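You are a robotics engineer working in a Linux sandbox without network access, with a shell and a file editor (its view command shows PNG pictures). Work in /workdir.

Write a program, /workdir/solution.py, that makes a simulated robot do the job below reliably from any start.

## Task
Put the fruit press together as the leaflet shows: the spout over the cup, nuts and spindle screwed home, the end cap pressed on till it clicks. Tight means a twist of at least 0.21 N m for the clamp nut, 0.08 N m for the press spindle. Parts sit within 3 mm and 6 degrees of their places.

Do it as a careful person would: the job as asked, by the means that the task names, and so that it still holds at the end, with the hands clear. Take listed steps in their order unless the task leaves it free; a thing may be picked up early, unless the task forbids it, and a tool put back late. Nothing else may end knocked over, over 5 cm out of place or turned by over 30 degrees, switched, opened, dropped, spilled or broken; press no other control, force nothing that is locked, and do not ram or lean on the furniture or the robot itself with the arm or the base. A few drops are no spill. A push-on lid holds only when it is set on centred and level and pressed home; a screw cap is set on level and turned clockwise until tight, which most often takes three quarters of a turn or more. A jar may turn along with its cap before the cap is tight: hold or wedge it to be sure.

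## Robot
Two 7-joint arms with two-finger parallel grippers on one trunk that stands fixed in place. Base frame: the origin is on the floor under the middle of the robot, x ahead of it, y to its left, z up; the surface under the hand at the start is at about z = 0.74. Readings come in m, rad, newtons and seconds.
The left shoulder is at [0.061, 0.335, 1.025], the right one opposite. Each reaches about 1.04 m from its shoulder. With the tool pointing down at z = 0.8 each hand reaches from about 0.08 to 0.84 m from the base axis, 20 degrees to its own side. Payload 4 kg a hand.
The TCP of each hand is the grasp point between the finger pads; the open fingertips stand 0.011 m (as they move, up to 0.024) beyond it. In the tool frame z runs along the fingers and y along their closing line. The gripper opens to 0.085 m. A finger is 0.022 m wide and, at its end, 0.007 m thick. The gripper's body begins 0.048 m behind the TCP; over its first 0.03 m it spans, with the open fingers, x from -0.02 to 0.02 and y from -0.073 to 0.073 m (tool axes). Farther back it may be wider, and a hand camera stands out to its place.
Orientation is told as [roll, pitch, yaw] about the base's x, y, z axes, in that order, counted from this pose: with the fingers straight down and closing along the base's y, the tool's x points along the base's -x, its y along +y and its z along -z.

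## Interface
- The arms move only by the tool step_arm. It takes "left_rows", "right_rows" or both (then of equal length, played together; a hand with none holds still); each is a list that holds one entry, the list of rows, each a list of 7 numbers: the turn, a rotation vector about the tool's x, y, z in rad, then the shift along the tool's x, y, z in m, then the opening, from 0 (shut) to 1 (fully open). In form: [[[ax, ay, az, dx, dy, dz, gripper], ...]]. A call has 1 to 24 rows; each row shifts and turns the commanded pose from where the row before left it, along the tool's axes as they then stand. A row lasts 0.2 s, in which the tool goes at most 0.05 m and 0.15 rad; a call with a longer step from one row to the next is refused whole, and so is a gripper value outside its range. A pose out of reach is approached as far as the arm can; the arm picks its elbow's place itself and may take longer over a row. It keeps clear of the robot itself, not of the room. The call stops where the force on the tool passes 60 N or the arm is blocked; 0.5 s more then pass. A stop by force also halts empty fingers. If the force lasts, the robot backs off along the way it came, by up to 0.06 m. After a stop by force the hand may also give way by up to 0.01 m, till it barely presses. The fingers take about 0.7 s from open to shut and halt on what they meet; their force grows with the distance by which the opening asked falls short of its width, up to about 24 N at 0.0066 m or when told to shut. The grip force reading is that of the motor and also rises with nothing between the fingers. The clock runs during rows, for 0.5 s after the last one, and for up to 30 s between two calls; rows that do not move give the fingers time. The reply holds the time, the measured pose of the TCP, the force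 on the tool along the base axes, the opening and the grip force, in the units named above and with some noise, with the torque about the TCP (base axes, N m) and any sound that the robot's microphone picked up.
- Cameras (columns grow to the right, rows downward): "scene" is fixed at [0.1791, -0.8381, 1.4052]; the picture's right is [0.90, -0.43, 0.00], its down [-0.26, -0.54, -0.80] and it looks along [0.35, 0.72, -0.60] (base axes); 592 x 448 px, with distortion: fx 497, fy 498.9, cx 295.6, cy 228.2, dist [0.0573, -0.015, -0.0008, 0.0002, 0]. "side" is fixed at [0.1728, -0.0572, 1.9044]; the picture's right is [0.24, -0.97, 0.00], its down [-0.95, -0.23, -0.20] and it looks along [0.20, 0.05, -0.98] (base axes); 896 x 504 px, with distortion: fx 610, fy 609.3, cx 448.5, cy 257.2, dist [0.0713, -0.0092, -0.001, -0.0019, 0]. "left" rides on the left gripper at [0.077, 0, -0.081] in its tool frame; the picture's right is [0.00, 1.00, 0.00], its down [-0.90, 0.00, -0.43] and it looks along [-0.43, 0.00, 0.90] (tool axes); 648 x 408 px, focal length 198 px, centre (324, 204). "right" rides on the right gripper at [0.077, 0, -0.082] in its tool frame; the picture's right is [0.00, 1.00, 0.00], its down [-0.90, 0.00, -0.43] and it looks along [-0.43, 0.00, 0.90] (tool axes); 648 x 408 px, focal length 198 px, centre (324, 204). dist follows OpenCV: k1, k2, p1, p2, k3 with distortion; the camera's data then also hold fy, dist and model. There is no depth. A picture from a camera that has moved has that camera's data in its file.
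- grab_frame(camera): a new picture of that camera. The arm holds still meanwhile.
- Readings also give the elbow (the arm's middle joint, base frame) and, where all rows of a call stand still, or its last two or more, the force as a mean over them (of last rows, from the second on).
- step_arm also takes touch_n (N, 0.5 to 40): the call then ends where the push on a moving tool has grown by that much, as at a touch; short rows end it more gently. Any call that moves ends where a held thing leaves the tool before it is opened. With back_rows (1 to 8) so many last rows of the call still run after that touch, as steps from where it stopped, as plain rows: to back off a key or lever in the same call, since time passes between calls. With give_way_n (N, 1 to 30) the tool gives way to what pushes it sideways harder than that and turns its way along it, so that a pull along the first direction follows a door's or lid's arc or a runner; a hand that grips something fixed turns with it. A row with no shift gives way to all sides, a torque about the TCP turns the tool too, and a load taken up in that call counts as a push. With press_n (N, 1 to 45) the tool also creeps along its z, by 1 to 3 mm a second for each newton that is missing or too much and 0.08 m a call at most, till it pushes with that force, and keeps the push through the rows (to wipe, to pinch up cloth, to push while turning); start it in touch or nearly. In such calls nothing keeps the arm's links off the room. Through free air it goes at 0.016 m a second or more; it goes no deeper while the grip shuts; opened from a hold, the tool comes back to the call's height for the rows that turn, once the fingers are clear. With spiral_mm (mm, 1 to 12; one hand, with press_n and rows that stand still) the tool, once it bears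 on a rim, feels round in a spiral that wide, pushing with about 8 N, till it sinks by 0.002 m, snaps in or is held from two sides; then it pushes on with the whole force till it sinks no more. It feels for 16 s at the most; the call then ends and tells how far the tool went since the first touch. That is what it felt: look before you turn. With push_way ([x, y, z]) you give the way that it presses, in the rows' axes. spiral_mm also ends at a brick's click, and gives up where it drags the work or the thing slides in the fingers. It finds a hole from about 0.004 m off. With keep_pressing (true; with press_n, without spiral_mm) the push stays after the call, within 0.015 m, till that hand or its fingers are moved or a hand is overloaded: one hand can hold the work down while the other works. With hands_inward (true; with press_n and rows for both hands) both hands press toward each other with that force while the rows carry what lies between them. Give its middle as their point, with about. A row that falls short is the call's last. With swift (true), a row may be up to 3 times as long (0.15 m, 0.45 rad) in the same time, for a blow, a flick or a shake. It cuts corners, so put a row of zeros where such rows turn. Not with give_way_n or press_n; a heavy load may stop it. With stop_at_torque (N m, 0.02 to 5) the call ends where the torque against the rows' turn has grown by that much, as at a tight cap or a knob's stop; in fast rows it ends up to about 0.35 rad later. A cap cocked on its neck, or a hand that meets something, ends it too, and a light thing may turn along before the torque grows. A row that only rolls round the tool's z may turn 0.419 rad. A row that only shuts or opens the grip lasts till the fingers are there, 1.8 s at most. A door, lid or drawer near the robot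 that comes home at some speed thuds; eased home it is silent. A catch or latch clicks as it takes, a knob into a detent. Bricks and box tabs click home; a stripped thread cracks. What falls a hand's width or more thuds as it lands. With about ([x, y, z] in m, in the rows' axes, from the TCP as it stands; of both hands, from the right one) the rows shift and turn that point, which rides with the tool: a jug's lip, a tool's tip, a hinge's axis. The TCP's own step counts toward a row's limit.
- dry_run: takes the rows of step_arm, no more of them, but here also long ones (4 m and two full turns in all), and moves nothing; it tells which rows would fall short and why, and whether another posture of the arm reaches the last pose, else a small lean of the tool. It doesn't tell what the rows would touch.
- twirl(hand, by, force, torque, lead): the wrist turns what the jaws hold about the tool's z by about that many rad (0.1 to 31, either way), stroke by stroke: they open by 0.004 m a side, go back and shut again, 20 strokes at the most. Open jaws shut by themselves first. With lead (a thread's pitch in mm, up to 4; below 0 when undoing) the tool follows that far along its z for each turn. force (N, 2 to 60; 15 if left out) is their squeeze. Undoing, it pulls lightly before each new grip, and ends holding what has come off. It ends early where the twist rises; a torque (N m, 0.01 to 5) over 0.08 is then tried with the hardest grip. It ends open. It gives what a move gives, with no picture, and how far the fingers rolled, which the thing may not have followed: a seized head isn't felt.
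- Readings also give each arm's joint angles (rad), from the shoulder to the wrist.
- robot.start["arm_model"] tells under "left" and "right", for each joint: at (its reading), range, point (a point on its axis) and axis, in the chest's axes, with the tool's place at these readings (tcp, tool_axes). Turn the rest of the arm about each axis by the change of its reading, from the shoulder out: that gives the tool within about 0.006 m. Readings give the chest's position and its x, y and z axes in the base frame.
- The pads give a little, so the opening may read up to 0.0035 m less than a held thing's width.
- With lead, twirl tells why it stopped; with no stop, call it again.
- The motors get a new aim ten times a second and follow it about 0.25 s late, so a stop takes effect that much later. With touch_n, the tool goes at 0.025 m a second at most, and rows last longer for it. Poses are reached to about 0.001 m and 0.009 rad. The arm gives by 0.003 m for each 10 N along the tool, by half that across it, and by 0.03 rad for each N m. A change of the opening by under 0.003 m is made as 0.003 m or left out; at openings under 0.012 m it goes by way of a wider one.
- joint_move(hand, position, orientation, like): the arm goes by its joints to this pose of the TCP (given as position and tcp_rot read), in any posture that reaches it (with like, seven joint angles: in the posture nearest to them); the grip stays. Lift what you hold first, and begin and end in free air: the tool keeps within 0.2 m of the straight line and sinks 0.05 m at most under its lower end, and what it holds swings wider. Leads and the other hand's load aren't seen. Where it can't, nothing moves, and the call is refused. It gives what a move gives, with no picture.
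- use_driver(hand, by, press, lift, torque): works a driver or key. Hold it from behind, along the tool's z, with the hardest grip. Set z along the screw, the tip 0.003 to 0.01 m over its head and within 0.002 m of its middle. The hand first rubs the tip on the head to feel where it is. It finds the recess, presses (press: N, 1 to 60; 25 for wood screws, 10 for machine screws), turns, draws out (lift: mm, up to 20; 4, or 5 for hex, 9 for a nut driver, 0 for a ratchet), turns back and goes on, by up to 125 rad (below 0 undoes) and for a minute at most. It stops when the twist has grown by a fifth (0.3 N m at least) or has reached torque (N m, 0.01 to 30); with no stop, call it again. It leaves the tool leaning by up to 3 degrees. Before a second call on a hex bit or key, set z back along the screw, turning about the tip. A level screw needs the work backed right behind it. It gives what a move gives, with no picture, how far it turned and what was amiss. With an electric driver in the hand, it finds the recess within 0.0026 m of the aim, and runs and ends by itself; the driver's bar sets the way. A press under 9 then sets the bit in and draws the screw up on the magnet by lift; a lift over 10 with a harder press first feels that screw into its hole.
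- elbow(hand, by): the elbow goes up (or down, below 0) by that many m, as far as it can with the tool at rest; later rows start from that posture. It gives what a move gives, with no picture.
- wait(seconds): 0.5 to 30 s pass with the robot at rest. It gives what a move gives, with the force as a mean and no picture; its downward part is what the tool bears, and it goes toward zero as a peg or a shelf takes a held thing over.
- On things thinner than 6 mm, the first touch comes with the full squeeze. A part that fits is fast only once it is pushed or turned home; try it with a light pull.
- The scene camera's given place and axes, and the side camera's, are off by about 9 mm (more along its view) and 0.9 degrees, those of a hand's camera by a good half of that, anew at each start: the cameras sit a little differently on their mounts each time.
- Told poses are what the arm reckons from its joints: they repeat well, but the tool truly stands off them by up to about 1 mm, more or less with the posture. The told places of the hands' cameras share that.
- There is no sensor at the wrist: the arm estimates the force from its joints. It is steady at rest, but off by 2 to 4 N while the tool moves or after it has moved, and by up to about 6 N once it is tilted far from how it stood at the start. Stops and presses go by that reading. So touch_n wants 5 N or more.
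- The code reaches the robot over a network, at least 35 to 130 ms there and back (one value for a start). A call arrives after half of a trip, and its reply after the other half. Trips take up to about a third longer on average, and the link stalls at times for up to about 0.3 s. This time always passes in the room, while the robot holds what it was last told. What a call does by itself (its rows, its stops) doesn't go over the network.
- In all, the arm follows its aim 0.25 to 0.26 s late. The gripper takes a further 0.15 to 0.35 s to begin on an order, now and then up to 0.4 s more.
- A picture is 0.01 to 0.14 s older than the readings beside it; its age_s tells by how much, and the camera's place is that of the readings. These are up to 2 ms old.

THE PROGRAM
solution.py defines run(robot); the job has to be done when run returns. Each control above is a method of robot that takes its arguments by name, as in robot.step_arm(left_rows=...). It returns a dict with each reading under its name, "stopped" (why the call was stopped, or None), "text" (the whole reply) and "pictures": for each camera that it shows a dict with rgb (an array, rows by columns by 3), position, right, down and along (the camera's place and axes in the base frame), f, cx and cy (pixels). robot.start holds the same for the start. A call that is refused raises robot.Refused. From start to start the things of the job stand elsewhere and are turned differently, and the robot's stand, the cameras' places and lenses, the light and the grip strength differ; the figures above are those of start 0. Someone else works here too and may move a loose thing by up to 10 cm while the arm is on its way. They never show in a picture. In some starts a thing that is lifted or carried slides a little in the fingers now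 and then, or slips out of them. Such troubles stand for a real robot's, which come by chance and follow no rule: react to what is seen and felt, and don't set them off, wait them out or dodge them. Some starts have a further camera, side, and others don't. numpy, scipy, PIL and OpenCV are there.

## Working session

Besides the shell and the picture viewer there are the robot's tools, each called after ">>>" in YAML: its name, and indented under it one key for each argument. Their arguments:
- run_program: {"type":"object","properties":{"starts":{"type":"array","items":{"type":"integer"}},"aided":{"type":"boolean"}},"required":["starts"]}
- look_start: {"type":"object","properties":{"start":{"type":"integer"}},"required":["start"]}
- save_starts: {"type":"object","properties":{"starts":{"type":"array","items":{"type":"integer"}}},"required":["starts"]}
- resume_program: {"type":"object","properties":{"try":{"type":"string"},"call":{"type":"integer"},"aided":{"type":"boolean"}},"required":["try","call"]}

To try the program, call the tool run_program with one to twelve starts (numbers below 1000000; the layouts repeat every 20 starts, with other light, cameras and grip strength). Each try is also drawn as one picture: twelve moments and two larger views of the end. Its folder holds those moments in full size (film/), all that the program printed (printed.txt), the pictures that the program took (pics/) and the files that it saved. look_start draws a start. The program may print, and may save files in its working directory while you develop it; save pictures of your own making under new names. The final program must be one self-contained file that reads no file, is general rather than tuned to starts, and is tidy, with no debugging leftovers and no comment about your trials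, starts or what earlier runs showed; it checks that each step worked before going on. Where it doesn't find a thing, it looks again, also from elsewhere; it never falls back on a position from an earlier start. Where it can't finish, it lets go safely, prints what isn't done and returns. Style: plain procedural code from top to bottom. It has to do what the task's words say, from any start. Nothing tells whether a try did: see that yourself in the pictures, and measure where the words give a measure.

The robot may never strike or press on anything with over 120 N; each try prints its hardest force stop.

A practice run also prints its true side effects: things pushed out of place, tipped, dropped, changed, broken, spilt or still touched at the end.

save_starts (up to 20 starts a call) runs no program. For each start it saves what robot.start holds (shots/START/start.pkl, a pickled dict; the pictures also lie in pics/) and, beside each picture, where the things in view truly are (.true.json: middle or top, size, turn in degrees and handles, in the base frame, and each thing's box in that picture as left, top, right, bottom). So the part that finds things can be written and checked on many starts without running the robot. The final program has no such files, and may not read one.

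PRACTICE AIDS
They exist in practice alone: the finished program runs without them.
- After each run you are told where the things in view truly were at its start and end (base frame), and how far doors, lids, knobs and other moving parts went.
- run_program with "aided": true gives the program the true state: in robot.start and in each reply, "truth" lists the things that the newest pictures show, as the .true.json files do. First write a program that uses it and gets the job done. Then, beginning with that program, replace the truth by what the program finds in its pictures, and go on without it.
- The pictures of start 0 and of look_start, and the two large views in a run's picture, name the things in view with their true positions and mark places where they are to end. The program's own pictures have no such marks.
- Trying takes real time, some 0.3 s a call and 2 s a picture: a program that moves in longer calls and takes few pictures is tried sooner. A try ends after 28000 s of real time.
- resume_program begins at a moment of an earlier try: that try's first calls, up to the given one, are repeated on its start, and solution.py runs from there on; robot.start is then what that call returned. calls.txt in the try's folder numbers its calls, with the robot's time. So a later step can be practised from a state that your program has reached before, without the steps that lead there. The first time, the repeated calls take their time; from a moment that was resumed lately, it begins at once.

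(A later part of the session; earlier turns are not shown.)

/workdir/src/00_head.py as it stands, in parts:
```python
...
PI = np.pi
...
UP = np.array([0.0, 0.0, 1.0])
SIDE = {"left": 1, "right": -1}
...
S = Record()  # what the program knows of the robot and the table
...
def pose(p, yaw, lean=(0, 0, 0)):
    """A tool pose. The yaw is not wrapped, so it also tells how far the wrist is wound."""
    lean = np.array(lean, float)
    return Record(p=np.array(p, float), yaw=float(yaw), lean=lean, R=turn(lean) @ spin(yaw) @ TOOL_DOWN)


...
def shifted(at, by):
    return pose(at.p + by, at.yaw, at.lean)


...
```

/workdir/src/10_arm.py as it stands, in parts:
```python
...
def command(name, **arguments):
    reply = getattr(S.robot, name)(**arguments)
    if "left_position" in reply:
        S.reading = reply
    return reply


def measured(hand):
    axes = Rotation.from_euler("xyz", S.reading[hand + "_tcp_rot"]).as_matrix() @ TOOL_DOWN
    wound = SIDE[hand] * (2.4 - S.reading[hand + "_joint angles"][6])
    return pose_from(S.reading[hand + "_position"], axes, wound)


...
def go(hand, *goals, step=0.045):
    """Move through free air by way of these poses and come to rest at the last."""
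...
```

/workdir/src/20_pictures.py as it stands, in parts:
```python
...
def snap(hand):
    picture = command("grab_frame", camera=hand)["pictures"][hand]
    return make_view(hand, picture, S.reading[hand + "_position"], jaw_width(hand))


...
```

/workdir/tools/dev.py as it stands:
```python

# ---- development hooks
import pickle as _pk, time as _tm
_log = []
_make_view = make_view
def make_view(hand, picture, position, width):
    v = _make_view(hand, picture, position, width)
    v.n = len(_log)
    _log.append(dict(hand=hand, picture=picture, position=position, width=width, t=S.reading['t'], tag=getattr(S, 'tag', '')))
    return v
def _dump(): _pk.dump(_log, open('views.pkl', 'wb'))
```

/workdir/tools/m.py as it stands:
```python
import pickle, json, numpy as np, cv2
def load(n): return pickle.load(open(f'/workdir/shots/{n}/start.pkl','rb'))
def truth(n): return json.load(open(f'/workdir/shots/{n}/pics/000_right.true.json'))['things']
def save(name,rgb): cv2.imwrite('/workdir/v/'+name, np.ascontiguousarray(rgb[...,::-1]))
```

>>> run_program:
  starts: [0,1,2,3,4,5,6,7,8,9]

```text
start 0: the program ran to its end; ended at 68 s after 50 calls; force stops 0; side effects: none; picture: runs/006_start0/film.png
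truly, at the start (base frame, m): press base middle [0.494, 0.021, 0.837], turned 0.0 degrees; juice cup middle [0.533, -0.388, 0.768], turned 88.0 degrees; juice tray middle [0.572, 0.449, 0.763], turned -4.0 degrees; press basket middle [0.435, 0.264, 0.777], turned -97.0 degrees; strainer disc middle [0.407, 0.467, 0.756], turned 173.0 degrees; plunger middle [0.44, 0.373, 0.785], turned 90.0 degrees; yoke bar middle [0.609, -0.288, 0.758], turned -92.0 degrees; hand wheel middle [0.37, -0.301, 0.756], turned -23.0 degrees; spacer sleeve middle [0.583, -0.476, 0.77], turned 154.0 degrees; thick washer middle [0.355, -0.221, 0.752], turned 8.0 degrees; spacer sleeve middle [0.538, -0.241, 0.78], turned 88.0 degrees; thick washer middle [0.47, -0.239, 0.754], turned 88.0 degrees; press spindle middle [0.536, -0.311, 0.787], turned 88.0 degrees; end cap middle [0.442, -0.285, 0.759], turned 163.0 degrees; clamp nut middle [0.386, -0.441, 0.749], turned -122.0 degrees; clamp nut middle [0.586, -0.136, 0.751], turned -130.0 degrees
truly, at the end (base frame, m): press base middle [0.494, 0.021, 0.837], turned 0.0 degrees; juice cup middle [0.533, -0.388, 0.768], turned 88.0 degrees; juice tray middle [0.572, 0.449, 0.763], turned -4.0 degrees; press basket middle [0.435, 0.264, 0.777], turned -97.0 degrees; strainer disc middle [0.407, 0.467, 0.756], turned 173.0 degrees; plunger middle [0.44, 0.373, 0.785], turned 90.0 degrees; yoke bar middle [0.609, -0.288, 0.758], turned -92.0 degrees; hand wheel middle [0.37, -0.301, 0.756], turned -23.0 degrees; spacer sleeve middle [0.583, -0.476, 0.77], turned 154.0 degrees; thick washer middle [0.355, -0.221, 0.752], turned 8.0 degrees; spacer sleeve middle [0.538, -0.241, 0.78], turned 88.0 degrees; thick washer middle [0.47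, -0.239, 0.754], turned 88.0 degrees; press spindle middle [0.536, -0.311, 0.787], turned 88.0 degrees; end cap middle [0.442, -0.285, 0.759], turned 163.0 degrees; clamp nut middle [0.386, -0.441, 0.749], turned -122.0 degrees; clamp nut middle [0.586, -0.136, 0.751], turned -130.0 degrees
real 57.90744662284851

start 1: the program ran to its end; ended at 79 s after 51 calls; force stops 0; side effects: none; picture: runs/006_start1/film.png
truly, at the start (base frame, m): press base middle [0.483, -0.027, 0.837], turned -2.0 degrees; juice cup middle [0.485, -0.442, 0.768], turned -14.0 degrees; juice tray middle [0.596, 0.308, 0.764], turned 73.0 degrees; press basket middle [0.557, 0.153, 0.777], turned -160.0 degrees; strainer disc middle [0.326, 0.136, 0.76], turned 92.0 degrees; plunger middle [0.351, 0.291, 0.785], turned 52.0 degrees; yoke bar middle [0.579, -0.393, 0.758], turned 88.0 degrees; hand wheel middle [0.46, -0.558, 0.746], turned -143.0 degrees; spacer sleeve middle [0.478, -0.242, 0.78], turned 178.0 degrees; thick washer middle [0.316, -0.433, 0.749], turned 29.0 degrees; spacer sleeve middle [0.501, -0.302, 0.78], turned -156.0 degrees; thick washer middle [0.454, -0.301, 0.754], turned 110.0 degrees; press spindle middle [0.501, -0.352, 0.787], turned 92.0 degrees; end cap middle [0.402, -0.33, 0.759], turned -163.0 degrees; clamp nut middle [0.576, -0.214, 0.759], turned -68.0 degrees; clamp nut middle [0.28, -0.359, 0.749], turned -97.0 degrees
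truly, at the end (base frame, m): press base middle [0.483, -0.027, 0.837], turned -2.0 degrees; juice cup middle [0.485, -0.442, 0.768], turned -14.0 degrees; juice tray middle [0.596, 0.308, 0.764], turned 73.0 degrees; press basket middle [0.557, 0.153, 0.777], turned -160.0 degrees; strainer disc middle [0.326, 0.136, 0.76], turned 92.0 degrees; plunger middle [0.351, 0.291, 0.785], turned 52.0 degrees; yoke bar middle [0.579, -0.393, 0.758], turned 88.0 degrees; hand wheel middle [0.46, -0.558, 0.746], turned -143.0 degrees; spacer sleeve middle [0.478, -0.242, 0.78], turned 178.0 degrees; thick washer middle [0.316, -0.433, 0.749], turned 29.0 degrees; spacer sleeve middle [0.501, -0.302, 0.78], turned -156.0 degrees; thick washer middle [0.454, -0.301, 0.754], turned 110.0 degrees; press spindle middle [0.501, -0.352, 0.787], turned 92.0 degrees; end cap middle [0.402, -0.33, 0.759], turned -163.0 degrees; clamp nut middle [0.576, -0.214, 0.759], turned -68.0 degrees; clamp nut middle [0.28, -0.359, 0.749], turned -97.0 degrees
real 65.54722476005554

start 2: the program ran to its end; ended at 67 s after 48 calls; force stops 0; side effects: none; picture: runs/006_start2/film.png
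truly, at the start (base frame, m): press base middle [0.443, 0.144, 0.837], turned -89.0 degrees; juice cup middle [0.438, -0.242, 0.768], turned 90.0 degrees; juice tray middle [0.473, 0.58, 0.764], turned -130.0 degrees; press basket middle [0.498, 0.413, 0.777], turned 113.0 degrees; strainer disc middle [0.334, 0.417, 0.76], turned 86.0 degrees; plunger middle [0.309, 0.525, 0.785], turned 7.0 degrees; yoke bar middle [0.51, -0.14, 0.758], turned -90.0 degrees; hand wheel middle [0.385, -0.366, 0.746], turned 174.0 degrees; spacer sleeve middle [0.272, 0.226, 0.77], turned -11.0 degrees; thick washer middle [0.301, 0.285, 0.744], turned 169.0 degrees; spacer sleeve middle [0.438, -0.095, 0.78], turned 90.0 degrees; thick washer middle [0.378, -0.086, 0.754], turned 81.0 degrees; press spindle middle [0.454, -0.135, 0.764], turned -49.0 degrees; end cap middle [0.399, -0.189, 0.759], turned 35.0 degrees; clamp nut middle [0.283, -0.167, 0.759], turned 170.0 degrees; clamp nut middle [0.235, -0.229, 0.749], turned 14.0 degrees
truly, at the end (base frame, m): press base middle [0.443, 0.144, 0.837], turned -89.0 degrees; juice cup middle [0.438, -0.242, 0.768], turned 90.0 degrees; juice tray middle [0.473, 0.58, 0.764], turned -130.0 degrees; press basket middle [0.498, 0.413, 0.777], turned 113.0 degrees; strainer disc middle [0.334, 0.417, 0.76], turned 86.0 degrees; plunger middle [0.309, 0.525, 0.785], turned 7.0 degrees; yoke bar middle [0.51, -0.14, 0.758], turned -90.0 degrees; hand wheel middle [0.385, -0.366, 0.746], turned 174.0 degrees; spacer sleeve middle [0.272, 0.226, 0.77], turned -11.0 degrees; thick washer middle [0.301, 0.285, 0.744], turned 169.0 degrees; spacer sleeve middle [0.438, -0.095, 0.78], turned 90.0 degrees; thick washer middle [0.378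, -0.086, 0.754], turned 81.0 degrees; press spindle middle [0.454, -0.135, 0.764], turned -49.0 degrees; end cap middle [0.399, -0.189, 0.759], turned 35.0 degrees; clamp nut middle [0.235, -0.229, 0.749], turned 14.0 degrees; basket board middle [0.414, 0.487, 0.745], turned -94.0 degrees
real 57.27514123916626

start 3: the program ran to its end; ended at 69 s after 50 calls; force stops 0; side effects: none; picture: runs/006_start3/film.png
truly, at the start (base frame, m): press base middle [0.545, 0.045, 0.837], turned -96.0 degrees; juice cup middle [0.539, -0.336, 0.768], turned 90.0 degrees; juice tray middle [0.647, 0.427, 0.762], turned 172.0 degrees; press basket middle [0.6, 0.275, 0.777], turned 102.0 degrees; strainer disc middle [0.423, 0.302, 0.76], turned 69.0 degrees; plunger middle [0.408, 0.45, 0.785], turned 49.0 degrees; yoke bar middle [0.607, -0.273, 0.758], turned 97.0 degrees; hand wheel middle [0.357, -0.341, 0.756], turned -93.0 degrees; spacer sleeve middle [0.408, -0.094, 0.78], turned 51.0 degrees; thick washer middle [0.335, -0.237, 0.744], turned 5.0 degrees; spacer sleeve middle [0.539, -0.189, 0.78], turned 90.0 degrees; thick washer middle [0.471, -0.189, 0.754], turned 90.0 degrees; press spindle middle [0.512, -0.229, 0.764], turned -121.0 degrees; end cap middle [0.459, -0.256, 0.759], turned 90.0 degrees; clamp nut middle [0.411, -0.422, 0.749], turned -62.0 degrees; clamp nut middle [0.394, 0.062, 0.749], turned 173.0 degrees
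truly, at the end (base frame, m): press base middle [0.545, 0.045, 0.837], turned -96.0 degrees; juice cup middle [0.539, -0.336, 0.768], turned 90.0 degrees; juice tray middle [0.647, 0.427, 0.762], turned 172.0 degrees; press basket middle [0.6, 0.275, 0.777], turned 102.0 degrees; strainer disc middle [0.423, 0.302, 0.76], turned 69.0 degrees; plunger middle [0.408, 0.45, 0.785], turned 49.0 degrees; yoke bar middle [0.607, -0.273, 0.758], turned 97.0 degrees; hand wheel middle [0.357, -0.341, 0.756], turned -93.0 degrees; spacer sleeve middle [0.408, -0.094, 0.78], turned 51.0 degrees; thick washer middle [0.335, -0.237, 0.744], turned 5.0 degrees; spacer sleeve middle [0.539, -0.189, 0.78], turned 90.0 degrees; thick washer middle [0.471, -0.189, 0.754], turned 90.0 degrees; press spindle middle [0.512, -0.229, 0.764], turned -121.0 degrees; end cap middle [0.459, -0.256, 0.759], turned 90.0 degrees; clamp nut middle [0.411, -0.422, 0.749], turned -62.0 degrees; clamp nut middle [0.394, 0.062, 0.749], turned 173.0 degrees
real 58.82310223579407

start 4: the program ran to its end; ended at 69 s after 48 calls; force stops 0; side effects: none; picture: runs/006_start4/film.png
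truly, at the start (base frame, m): press base middle [0.44, 0.096, 0.837], turned -156.0 degrees; juice cup middle [0.488, -0.292, 0.768], turned 90.0 degrees; juice tray middle [0.602, 0.495, 0.763], turned -115.0 degrees; press basket middle [0.498, 0.307, 0.777], turned -157.0 degrees; strainer disc middle [0.338, 0.313, 0.76], turned -50.0 degrees; plunger middle [0.357, 0.46, 0.785], turned 3.0 degrees; yoke bar middle [0.56, -0.19, 0.758], turned -90.0 degrees; hand wheel middle [0.474, -0.405, 0.746], turned 103.0 degrees; spacer sleeve middle [0.38, -0.259, 0.78], turned -26.0 degrees; thick washer middle [0.709, -0.268, 0.744], turned 66.0 degrees; spacer sleeve middle [0.47, -0.14, 0.78], turned -147.0 degrees; thick washer middle [0.42, -0.145, 0.754], turned 90.0 degrees; press spindle middle [0.449, -0.212, 0.764], turned 97.0 degrees; end cap middle [0.496, -0.182, 0.759], turned -167.0 degrees; clamp nut middle [0.321, -0.145, 0.759], turned -142.0 degrees; clamp nut middle [0.287, -0.281, 0.749], turned -127.0 degrees
truly, at the end (base frame, m): press base middle [0.44, 0.096, 0.837], turned -156.0 degrees; juice cup middle [0.488, -0.292, 0.768], turned 90.0 degrees; juice tray middle [0.602, 0.495, 0.763], turned -115.0 degrees; press basket middle [0.498, 0.307, 0.777], turned -157.0 degrees; strainer disc middle [0.338, 0.313, 0.76], turned -50.0 degrees; plunger middle [0.357, 0.46, 0.785], turned 3.0 degrees; yoke bar middle [0.56, -0.19, 0.758], turned -90.0 degrees; hand wheel middle [0.474, -0.405, 0.746], turned 103.0 degrees; spacer sleeve middle [0.38, -0.259, 0.78], turned -26.0 degrees; thick washer middle [0.709, -0.268, 0.744], turned 66.0 degrees; spacer sleeve middle [0.47, -0.14, 0.78], turned -147.0 degrees; thick washer middle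 [0.42, -0.145, 0.754], turned 90.0 degrees; press spindle middle [0.449, -0.212, 0.764], turned 97.0 degrees; end cap middle [0.496, -0.182, 0.759], turned -167.0 degrees; clamp nut middle [0.321, -0.145, 0.759], turned -142.0 degrees; clamp nut middle [0.287, -0.281, 0.749], turned -127.0 degrees
real 58.196953535079956

start 5: the program ran to its end; ended at 64 s after 48 calls; force stops 0; side effects: none; picture: runs/006_start5/film.png
truly, at the start (base frame, m): press base middle [0.569, 0.102, 0.837], turned -89.0 degrees; juice cup middle [0.588, -0.292, 0.768], turned 90.0 degrees; juice tray middle [0.699, 0.491, 0.76], turned 65.0 degrees; press basket middle [0.656, 0.289, 0.777], turned -54.0 degrees; strainer disc middle [0.434, 0.29, 0.76], turned 24.0 degrees; plunger middle [0.447, 0.438, 0.785], turned -93.0 degrees; yoke bar middle [0.66, -0.19, 0.758], turned -90.0 degrees; hand wheel middle [0.468, -0.336, 0.754], turned 73.0 degrees; spacer sleeve middle [0.435, -0.011, 0.77], turned -99.0 degrees; thick washer middle [0.404, -0.293, 0.751], turned 152.0 degrees; spacer sleeve middle [0.584, -0.131, 0.78], turned 126.0 degrees; thick washer middle [0.489, -0.157, 0.754], turned 153.0 degrees; press spindle middle [0.525, -0.248, 0.764], turned -4.0 degrees; end cap middle [0.508, -0.212, 0.759], turned 90.0 degrees; clamp nut middle [0.389, 0.137, 0.749], turned -82.0 degrees; clamp nut middle [0.387, -0.142, 0.749], turned -40.0 degrees
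truly, at the end (base frame, m): press base middle [0.569, 0.102, 0.837], turned -89.0 degrees; juice cup middle [0.588, -0.292, 0.768], turned 90.0 degrees; juice tray middle [0.699, 0.491, 0.76], turned 65.0 degrees; press basket middle [0.656, 0.289, 0.777], turned -54.0 degrees; strainer disc middle [0.434, 0.29, 0.76], turned 24.0 degrees; plunger middle [0.447, 0.438, 0.785], turned -93.0 degrees; yoke bar middle [0.66, -0.19, 0.758], turned -90.0 degrees; hand wheel middle [0.468, -0.336, 0.754], turned 73.0 degrees; spacer sleeve middle [0.435, -0.011, 0.77], turned -99.0 degrees; thick washer middle [0.404, -0.293, 0.751], turned 152.0 degrees; spacer sleeve middle [0.584, -0.131, 0.78], turned 126.0 degrees; thick washer middle [0.489, -0.157, 0.754], turned 153.0 degrees; press spindle middle [0.525, -0.248, 0.764], turned -4.0 degrees; end cap middle [0.508, -0.212, 0.759], turned 90.0 degrees; clamp nut middle [0.389, 0.137, 0.749], turned -82.0 degrees; clamp nut middle [0.387, -0.142, 0.749], turned -40.0 degrees
real 54.55225658416748

start 6: the program ran to its end; ended at 68 s after 49 calls; force stops 0; side effects: none; picture: runs/006_start6/film.png
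truly, at the start (base frame, m): press base middle [0.49, 0.098, 0.837], turned -88.0 degrees; juice cup middle [0.468, -0.284, 0.768], turned -130.0 degrees; juice tray middle [0.339, 0.521, 0.762], turned 95.0 degrees; press basket middle [0.537, 0.299, 0.777], turned 46.0 degrees; strainer disc middle [0.321, 0.096, 0.75], turned 111.0 degrees; plunger middle [0.365, 0.403, 0.785], turned -173.0 degrees; yoke bar middle [0.56, -0.19, 0.758], turned -90.0 degrees; hand wheel middle [0.474, -0.418, 0.746], turned 137.0 degrees; spacer sleeve middle [0.583, -0.065, 0.78], turned 56.0 degrees; thick washer middle [0.532, -0.045, 0.751], turned -119.0 degrees; spacer sleeve middle [0.436, -0.13, 0.78], turned 153.0 degrees; thick washer middle [0.393, -0.135, 0.754], turned 100.0 degrees; press spindle middle [0.438, -0.172, 0.764], turned 11.0 degrees; end cap middle [0.484, -0.184, 0.759], turned -93.0 degrees; clamp nut middle [0.338, -0.139, 0.759], turned -87.0 degrees; clamp nut middle [0.298, -0.2, 0.753], turned -55.0 degrees
truly, at the end (base frame, m): press base middle [0.49, 0.098, 0.837], turned -88.0 degrees; juice cup middle [0.468, -0.284, 0.768], turned -130.0 degrees; juice tray middle [0.339, 0.521, 0.762], turned 95.0 degrees; press basket middle [0.537, 0.299, 0.777], turned 46.0 degrees; strainer disc middle [0.321, 0.096, 0.75], turned 111.0 degrees; plunger middle [0.365, 0.403, 0.785], turned -173.0 degrees; yoke bar middle [0.56, -0.19, 0.758], turned -90.0 degrees; hand wheel middle [0.474, -0.418, 0.746], turned 137.0 degrees; spacer sleeve middle [0.583, -0.065, 0.78], turned 56.0 degrees; thick washer middle [0.532, -0.045, 0.751], turned -119.0 degrees; spacer sleeve middle [0.436, -0.13, 0.78], turned 153.0 degrees; thick washer middle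 [0.393, -0.135, 0.754], turned 100.0 degrees; press spindle middle [0.438, -0.172, 0.764], turned 11.0 degrees; end cap middle [0.484, -0.184, 0.759], turned -93.0 degrees; clamp nut middle [0.338, -0.139, 0.759], turned -87.0 degrees; clamp nut middle [0.298, -0.2, 0.753], turned -55.0 degrees
real 57.46361184120178

start 7: the program ran to its end; ended at 76 s after 52 calls; force stops 0; side effects: none; picture: runs/006_start7/film.png
truly, at the start (base frame, m): press base middle [0.492, 0.017, 0.837], turned -96.0 degrees; juice cup middle [0.488, -0.392, 0.768], turned 90.0 degrees; juice tray middle [0.506, 0.458, 0.759], turned -150.0 degrees; press basket middle [0.556, 0.233, 0.777], turned -105.0 degrees; strainer disc middle [0.33, 0.258, 0.76], turned 66.0 degrees; plunger middle [0.36, 0.394, 0.785], turned -170.0 degrees; yoke bar middle [0.56, -0.29, 0.758], turned -90.0 degrees; hand wheel middle [0.306, -0.276, 0.756], turned 83.0 degrees; spacer sleeve middle [0.346, -0.055, 0.77], turned 110.0 degrees; thick washer middle [0.346, 0.046, 0.744], turned -32.0 degrees; spacer sleeve middle [0.488, -0.245, 0.78], turned 90.0 degrees; thick washer middle [0.399, -0.249, 0.754], turned 165.0 degrees; press spindle middle [0.461, -0.302, 0.764], turned 15.0 degrees; end cap middle [0.393, -0.292, 0.759], turned 122.0 degrees; clamp nut middle [0.292, 0.025, 0.749], turned 110.0 degrees; clamp nut middle [0.382, -0.457, 0.749], turned 172.0 degrees
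truly, at the end (base frame, m): press base middle [0.492, 0.017, 0.837], turned -96.0 degrees; juice cup middle [0.488, -0.392, 0.768], turned 90.0 degrees; juice tray middle [0.506, 0.458, 0.759], turned -150.0 degrees; press basket middle [0.556, 0.233, 0.777], turned -105.0 degrees; strainer disc middle [0.33, 0.258, 0.76], turned 66.0 degrees; plunger middle [0.36, 0.394, 0.785], turned -170.0 degrees; yoke bar middle [0.56, -0.29, 0.758], turned -90.0 degrees; hand wheel middle [0.306, -0.276, 0.756], turned 83.0 degrees; spacer sleeve middle [0.346, -0.055, 0.77], turned 110.0 degrees; thick washer middle [0.346, 0.046, 0.744], turned -32.0 degrees; spacer sleeve middle [0.488, -0.245, 0.78], turned 90.0 degrees; thick washer middle [0.399, -0.249, 0.754], turned 165.0 degrees; press spindle middle [0.461, -0.302, 0.764], turned 15.0 degrees; end cap middle [0.393, -0.292, 0.759], turned 122.0 degrees; clamp nut middle [0.292, 0.025, 0.749], turned 110.0 degrees; clamp nut middle [0.382, -0.457, 0.749], turned 172.0 degrees
real 63.86724662780762

start 8: the program ran to its end; ended at 65 s after 48 calls; force stops 0; side effects: none; picture: runs/006_start8/film.png
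truly, at the start (base frame, m): press base middle [0.458, 0.091, 0.837], turned -87.0 degrees; juice cup middle [0.488, -0.292, 0.768], turned 90.0 degrees; juice tray middle [0.547, 0.442, 0.764], turned -20.0 degrees; press basket middle [0.566, 0.268, 0.776], turned 102.0 degrees; strainer disc middle [0.356, 0.343, 0.76], turned -176.0 degrees; plunger middle [0.38, 0.477, 0.785], turned -88.0 degrees; yoke bar middle [0.56, -0.19, 0.758], turned -90.0 degrees; hand wheel middle [0.315, -0.259, 0.756], turned 46.0 degrees; spacer sleeve middle [0.305, -0.013, 0.77], turned -75.0 degrees; thick washer middle [0.468, -0.398, 0.744], turned -12.0 degrees; spacer sleeve middle [0.441, -0.216, 0.78], turned 0.0 degrees; thick washer middle [0.462, -0.139, 0.754], turned 162.0 degrees; press spindle middle [0.488, -0.215, 0.787], turned 90.0 degrees; end cap middle [0.506, -0.154, 0.759], turned 99.0 degrees; clamp nut middle [0.389, -0.108, 0.759], turned -166.0 degrees; clamp nut middle [0.316, 0.05, 0.749], turned -114.0 degrees
truly, at the end (base frame, m): press base middle [0.458, 0.091, 0.837], turned -87.0 degrees; juice cup middle [0.488, -0.292, 0.768], turned 90.0 degrees; juice tray middle [0.547, 0.442, 0.764], turned -20.0 degrees; press basket middle [0.566, 0.268, 0.776], turned 102.0 degrees; strainer disc middle [0.356, 0.343, 0.76], turned -176.0 degrees; plunger middle [0.38, 0.477, 0.785], turned -88.0 degrees; yoke bar middle [0.56, -0.19, 0.758], turned -90.0 degrees; hand wheel middle [0.315, -0.259, 0.756], turned 46.0 degrees; spacer sleeve middle [0.305, -0.013, 0.77], turned -75.0 degrees; thick washer middle [0.468, -0.398, 0.744], turned -12.0 degrees; spacer sleeve middle [0.441, -0.216, 0.78], turned 0.0 degrees; thick washer middle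 [0.462, -0.139, 0.754], turned 162.0 degrees; press spindle middle [0.488, -0.215, 0.787], turned 90.0 degrees; end cap middle [0.506, -0.154, 0.759], turned 99.0 degrees; clamp nut middle [0.389, -0.108, 0.759], turned -166.0 degrees; clamp nut middle [0.316, 0.05, 0.749], turned -114.0 degrees
real 55.6589138507843

start 9: the program ran to its end; ended at 45 s after 35 calls; force stops 0; side effects: none; picture: runs/006_start9/film.png
truly, at the start (base frame, m): press base middle [0.419, 0.063, 0.837], turned -13.0 degrees; juice cup middle [0.488, -0.342, 0.768], turned 90.0 degrees; juice tray middle [0.561, 0.42, 0.764], turned -86.0 degrees; press basket middle [0.537, 0.262, 0.777], turned -101.0 degrees; strainer disc middle [0.389, 0.265, 0.76], turned 61.0 degrees; plunger middle [0.382, 0.417, 0.785], turned 87.0 degrees; yoke bar middle [0.56, -0.24, 0.758], turned -90.0 degrees; hand wheel middle [0.395, -0.383, 0.755], turned -109.0 degrees; spacer sleeve middle [0.602, -0.078, 0.77], turned -37.0 degrees; thick washer middle [0.312, -0.426, 0.744], turned -48.0 degrees; spacer sleeve middle [0.506, -0.184, 0.78], turned -83.0 degrees; thick washer middle [0.422, -0.184, 0.754], turned -103.0 degrees; press spindle middle [0.458, -0.285, 0.764], turned -134.0 degrees; end cap middle [0.412, -0.289, 0.759], turned -124.0 degrees; clamp nut middle [0.484, -0.089, 0.751], turned -73.0 degrees; clamp nut middle [0.342, -0.271, 0.759], turned 67.0 degrees
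truly, at the end (base frame, m): press base middle [0.419, 0.063, 0.837], turned -13.0 degrees; juice cup middle [0.488, -0.342, 0.768], turned 90.0 degrees; juice tray middle [0.561, 0.42, 0.764], turned -86.0 degrees; press basket middle [0.537, 0.262, 0.777], turned -101.0 degrees; strainer disc middle [0.389, 0.265, 0.76], turned 61.0 degrees; plunger middle [0.382, 0.417, 0.785], turned 87.0 degrees; yoke bar middle [0.56, -0.24, 0.758], turned -90.0 degrees; hand wheel middle [0.395, -0.383, 0.755], turned -109.0 degrees; spacer sleeve middle [0.602, -0.078, 0.77], turned -37.0 degrees; thick washer middle [0.312, -0.426, 0.744], turned -48.0 degrees; spacer sleeve middle [0.506, -0.184, 0.78], turned -83.0 degrees; thick washer middle [0.422, -0.184, 0.754], turned -103.0 degrees; press spindle middle [0.458, -0.285, 0.764], turned -134.0 degrees; end cap middle [0.412, -0.289, 0.759], turned -124.0 degrees; clamp nut middle [0.484, -0.089, 0.751], turned -73.0 degrees; clamp nut middle [0.342, -0.271, 0.759], turned 67.0 degrees
the right arm fell short of its goal: None namespace(p=array([ 0.4285, -0.0277,  1.0211]), yaw=-0.001662859882141765, lean=array([ 0.00136967, -0.33400296,  0.        ]), R=array([[-0.94473672,  0.00134435,  0.32782728],
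       [ 0.00188948,  0.99999731,  0.00134435],
       [-0.3278246 ,  0.00188948, -0.94473672]])) t: 45.5
left_position: [0.3197, 0.6195, 1.0601]
left_tcp_rot: [0.0, 0.003, 1.0]
left_ft_force: [-2.0, -0.4, 0.3]
left_torque: [0.27, -0.22, -0.04]
left_gripper_width: 0.0852
left_gripper_force: 0.1
left_joint angles: [-1.077, 0.213, -0.291, 1.581, 0.061, 1.358, 2.92]
left_elbow: [0.0961, 0.41, 1.436]
right_position: [0.4285, -0.0277, 1.0211]
right_tcp_rot: [0.002, -0.334, -0.002]
right_ft_force: [-1.4, 0.2, 0.4]
right_torque: [0.03, -0.22, -0.18]
right_gripper_width: 0.0852
right_gripper_force: 0.1
right_joint angles: [3.06, -0.667, 1.649, 1.712, 1.012, 1.401, 1.567]
right_elbow: [0.3151, -0.3389, 1.3591]
right hand out of reach, approached as far as the arm can: row 3 (row 3: joint 1 at its end (1 is at the shoulder); short by 0.005 m and 0.035 rad)
right joints allow a turn about the tool's z of: [4.538, -1.571]
chest position: [0.0, 0.0, 1.0249]
chest axes: [[1.0, 0.0, 0.0], [0.0, 1.0, 0.0], [0.0, 0.0, 1.0]]
real 37.908780336380005
```

```bash
cd /workdir; python3 -c "
import sys; sys.path.insert(0,'tools')
from m import *
for n in range(20):
    s=load(n); print(n,s['left_joint angles'],s['right_joint angles'])
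"
cat > tools/fk.py <<'EOF'
import sys; sys.path.insert(0,'/workdir/tools')
from m import *
from scipy.spatial.transform import Rotation as Rot
from scipy.optimize import least_squares
def fk(M,q):
    R=np.eye(3);t=np.zeros(3);pts=[]
    for a,p,ax,v in zip(M['at'],M['point'],M['axis'],q):
        p=np.array(p); pts.append(R@p+t); Q=Rot.from_rotvec(np.array(ax)*(v-a)).as_matrix(); t=t+R@(p-Q@p); R=R@Q
    return R@M['tcp']+t+[0,0,1.0247], R@np.array(M['tool_axes']).T, np.array(pts)+[0,0,1.0247]
if __name__=='__main__':
    s=load(0)
    for h,sd in (('left',1),('right',-1)):
        M=s['arm_model'][h]
        for P in ([0.42,sd*0.55,1.06],[0.45,0,0.9],[0.25,0,0.78],[0.25,-sd*0.25,0.78]):
            R=Rot.from_euler('z',sd*1.0).as_matrix()@np.diag([-1,1,-1])
            def f(q):
                p,Q,_=fk(M,q); return np.r_[p-P,Rot.from_matrix(Q@R.T).as_rotvec(),q[2]*0.1]
            o=least_squares(f,[0,0.4,0,1.4,0,1.4,1.5]); print(h,P,np.round(o.x,2),round(o.cost,6),np.round(fk(M,o.x)[2][3],2))
EOF
python3 tools/fk.py
```

```text
0 [0.241, 0.349, -0.393, 1.393, 0.133, 1.426, 2.51] [-0.897, 0.62, -1.585, 1.581, 0.62, 1.571, 2.452]
1 [0.599, 0.831, -0.267, 0.522, 0.201, 1.803, 2.407] [0.461, 0.375, 0.967, 1.651, -0.323, 1.285, -2.576]
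2 [-0.627, 0.463, -1.468, 1.518, 0.461, 1.571, 2.313] [0.119, 0.62, -0.602, 1.241, 0.342, 1.382, 2.443]
3 [-0.18, 0.449, -0.67, 1.452, 0.279, 1.339, 2.635] [-0.569, 0.56, -1.082, 1.491, 0.497, 1.389, 2.602]
4 [0.0, 0.321, -0.632, 1.457, 0.19, 1.424, 2.506] [-0.773, 0.579, -1.457, 1.51, 0.574, 1.56, 2.471]
5 [0.122, 0.353, -0.531, 1.445, 0.178, 1.393, 2.482] [-0.724, 0.702, -1.477, 1.632, 0.703, 1.464, 2.327]
6 [-0.002, 0.328, -0.649, 1.433, 0.197, 1.447, 2.494] [-0.129, 0.311, -0.775, 1.435, 0.218, 1.482, 2.501]
7 [0.239, 0.398, -0.447, 1.433, 0.173, 1.349, 2.449] [0.468, 0.426, 0.918, 1.646, -0.356, 1.248, -2.62]
8 [-0.419, 0.665, -1.222, 1.468, 0.625, 1.442, 2.33] [-0.365, 0.501, -0.944, 1.473, 0.408, 1.374, 2.541]
9 [0.353, 0.4, -0.349, 1.253, 0.134, 1.51, 2.457] [2.114, -0.613, 1.412, 1.566, 0.606, 1.667, 2.473]
10 [0.246, 0.398, -0.443, 1.408, 0.171, 1.374, 2.449] [-0.67, 0.567, -1.326, 1.529, 0.552, 1.475, 2.47]
11 [0.117, 0.354, -0.553, 1.405, 0.185, 1.433, 2.473] [-0.386, 0.319, -1.04, 1.477, 0.272, 1.499, 2.489]
12 [-0.407, 0.531, -1.08, 1.391, 0.466, 1.487, 2.492] [-0.197, 0.297, -0.826, 1.435, 0.216, 1.503, 2.522]
13 [0.279, 0.38, -0.384, 1.391, 0.141, 1.396, 2.478] [-0.668, 0.538, -1.34, 1.438, 0.522, 1.567, 2.505]
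14 [0.236, 0.365, -0.45, 1.267, 0.155, 1.545, 2.478] [-0.609, 0.592, -1.257, 1.587, 0.571, 1.382, 2.435]
15 [-0.079, 0.545, -0.702, 1.382, 0.351, 1.342, 2.51] [-0.667, 0.332, -1.316, 1.548, 0.323, 1.51, 2.487]
16 [-0.096, 0.415, -0.552, 1.393, 0.216, 1.393, 2.688] [-0.618, 0.688, -1.14, 1.435, 0.623, 1.41, 2.615]
17 [-0.124, 0.419, -0.565, 1.456, 0.227, 1.333, 2.688] [-0.564, 0.595, -1.22, 1.574, 0.567, 1.374, 2.428]
18 [-0.028, 0.384, -0.759, 1.422, 0.264, 1.438, 2.412] [-0.679, 0.684, -1.21, 1.429, 0.637, 1.457, 2.621]
19 [-0.421, 0.661, -1.281, 1.389, 0.634, 1.541, 2.332] [0.061, 0.384, -0.649, 1.433, 0.234, 1.4, 2.424]
left [0.42, 0.55, 1.06] [-0.55  0.27 -0.    1.49  0.    1.38  2.69] 0.0 [0.15 0.39 1.43]
left [0.45, 0, 0.9] [0.7  0.61 0.   1.5  0.   1.04 1.44] 0.0 [0.25 0.18 1.37]
left [0.25, 0, 0.78] [ 1.04  0.61 -0.    2.07  0.    0.46  1.1 ] 0.0 [0.19 0.13 1.37]
left [0.25, -0.25, 0.78] [ 1.25  0.97  0.    1.18 -0.    0.99  0.89] 0.0 [0.17 0.   1.26]
right [0.42, -0.55, 1.06] [-0.55  0.27  0.    1.49 -0.    1.38  2.69] 0.0 [ 0.15 -0.39  1.43]
right [0.45, 0, 0.9] [ 0.7   0.61  0.    1.5  -0.    1.04  1.44] 0.0 [ 0.25 -0.18  1.37]
right [0.25, 0, 0.78] [ 1.04  0.61 -0.    2.07 -0.    0.47  1.1 ] 0.0 [ 0.18 -0.13  1.37]
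right [0.25, 0.25, 0.78] [ 1.25  0.97  0.    1.18 -0.    0.99  0.89] 0.0 [ 0.17 -0.    1.26]
```

```bash
cd /workdir; cat > /tmp/x.py <<'EOF'
def survey_poses(hand):
    s = SIDE[hand]
    stops = [(0.39, 0.50, 0.98, 0.6, 0), (0.40, 0.30, 0.98, 0.3, 0), (0.40, 0.10, 0.98, 0, 0), (0.44, 0.08, 1.04, 0, -0.5),
             (0.56, 0.06, 1.04, 0, 0), (0.60, 0.26, 1.04, 0.2, 0), (0.60, 0.48, 1.04, 0.4, 0), (0.56, 0.36, 1.04, PI, 0),
             (0.48, 0.16, 1.04, PI, 0), (0.46, 0.08, 1.04, PI, -0.5), (0.44, 0.12, 1.04, PI / 2, -0.3)]
    return [pose([x, 0.06 + s * y, z], s * yaw, [0, lean, 0]) for x, y, z, yaw, lean in stops]
def park(hand):
    s = SIDE[hand]
    home = pose([0.36, s * 0.62, 1.08], s * PI / 2)
    go(hand, shifted(S.aim[hand], UP * max(0, 1.08 - S.aim[hand].p[2])))
    try:
        command("joint_move", hand=hand, position=home.p.tolist(), orientation=[0, 0, home.yaw], like=[-0.76, 0.26, 0, 1.45, 0, 1.43, 2.33])
    except S.robot.Refused as e:
        print('refused', e)
    S.aim[hand] = measured(hand)
    go(hand, home)
    print(S.reading[hand + '_joint angles'])
def run(robot):
    S.robot, S.reading = robot, robot.start
    S.aim = {h: measured(h) for h in SIDE}; S.jaw = {h: 0.085 for h in SIDE}; S.seat = {h: np.zeros(6) for h in SIDE}
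    try:
        for h in SIDE: park(h)
        for h in SIDE:
            for q in survey_poses(h):
                go(h, q); snap(h)
            print(S.reading[h + '_joint angles']); park(h)
    except Trouble as e: print(e, S.reading['text'][-400:])
    _dump()
EOF
cat src/00_head.py src/10_arm.py src/20_pictures.py tools/dev.py /tmp/x.py > solution.py
```

```text
(no output)
```

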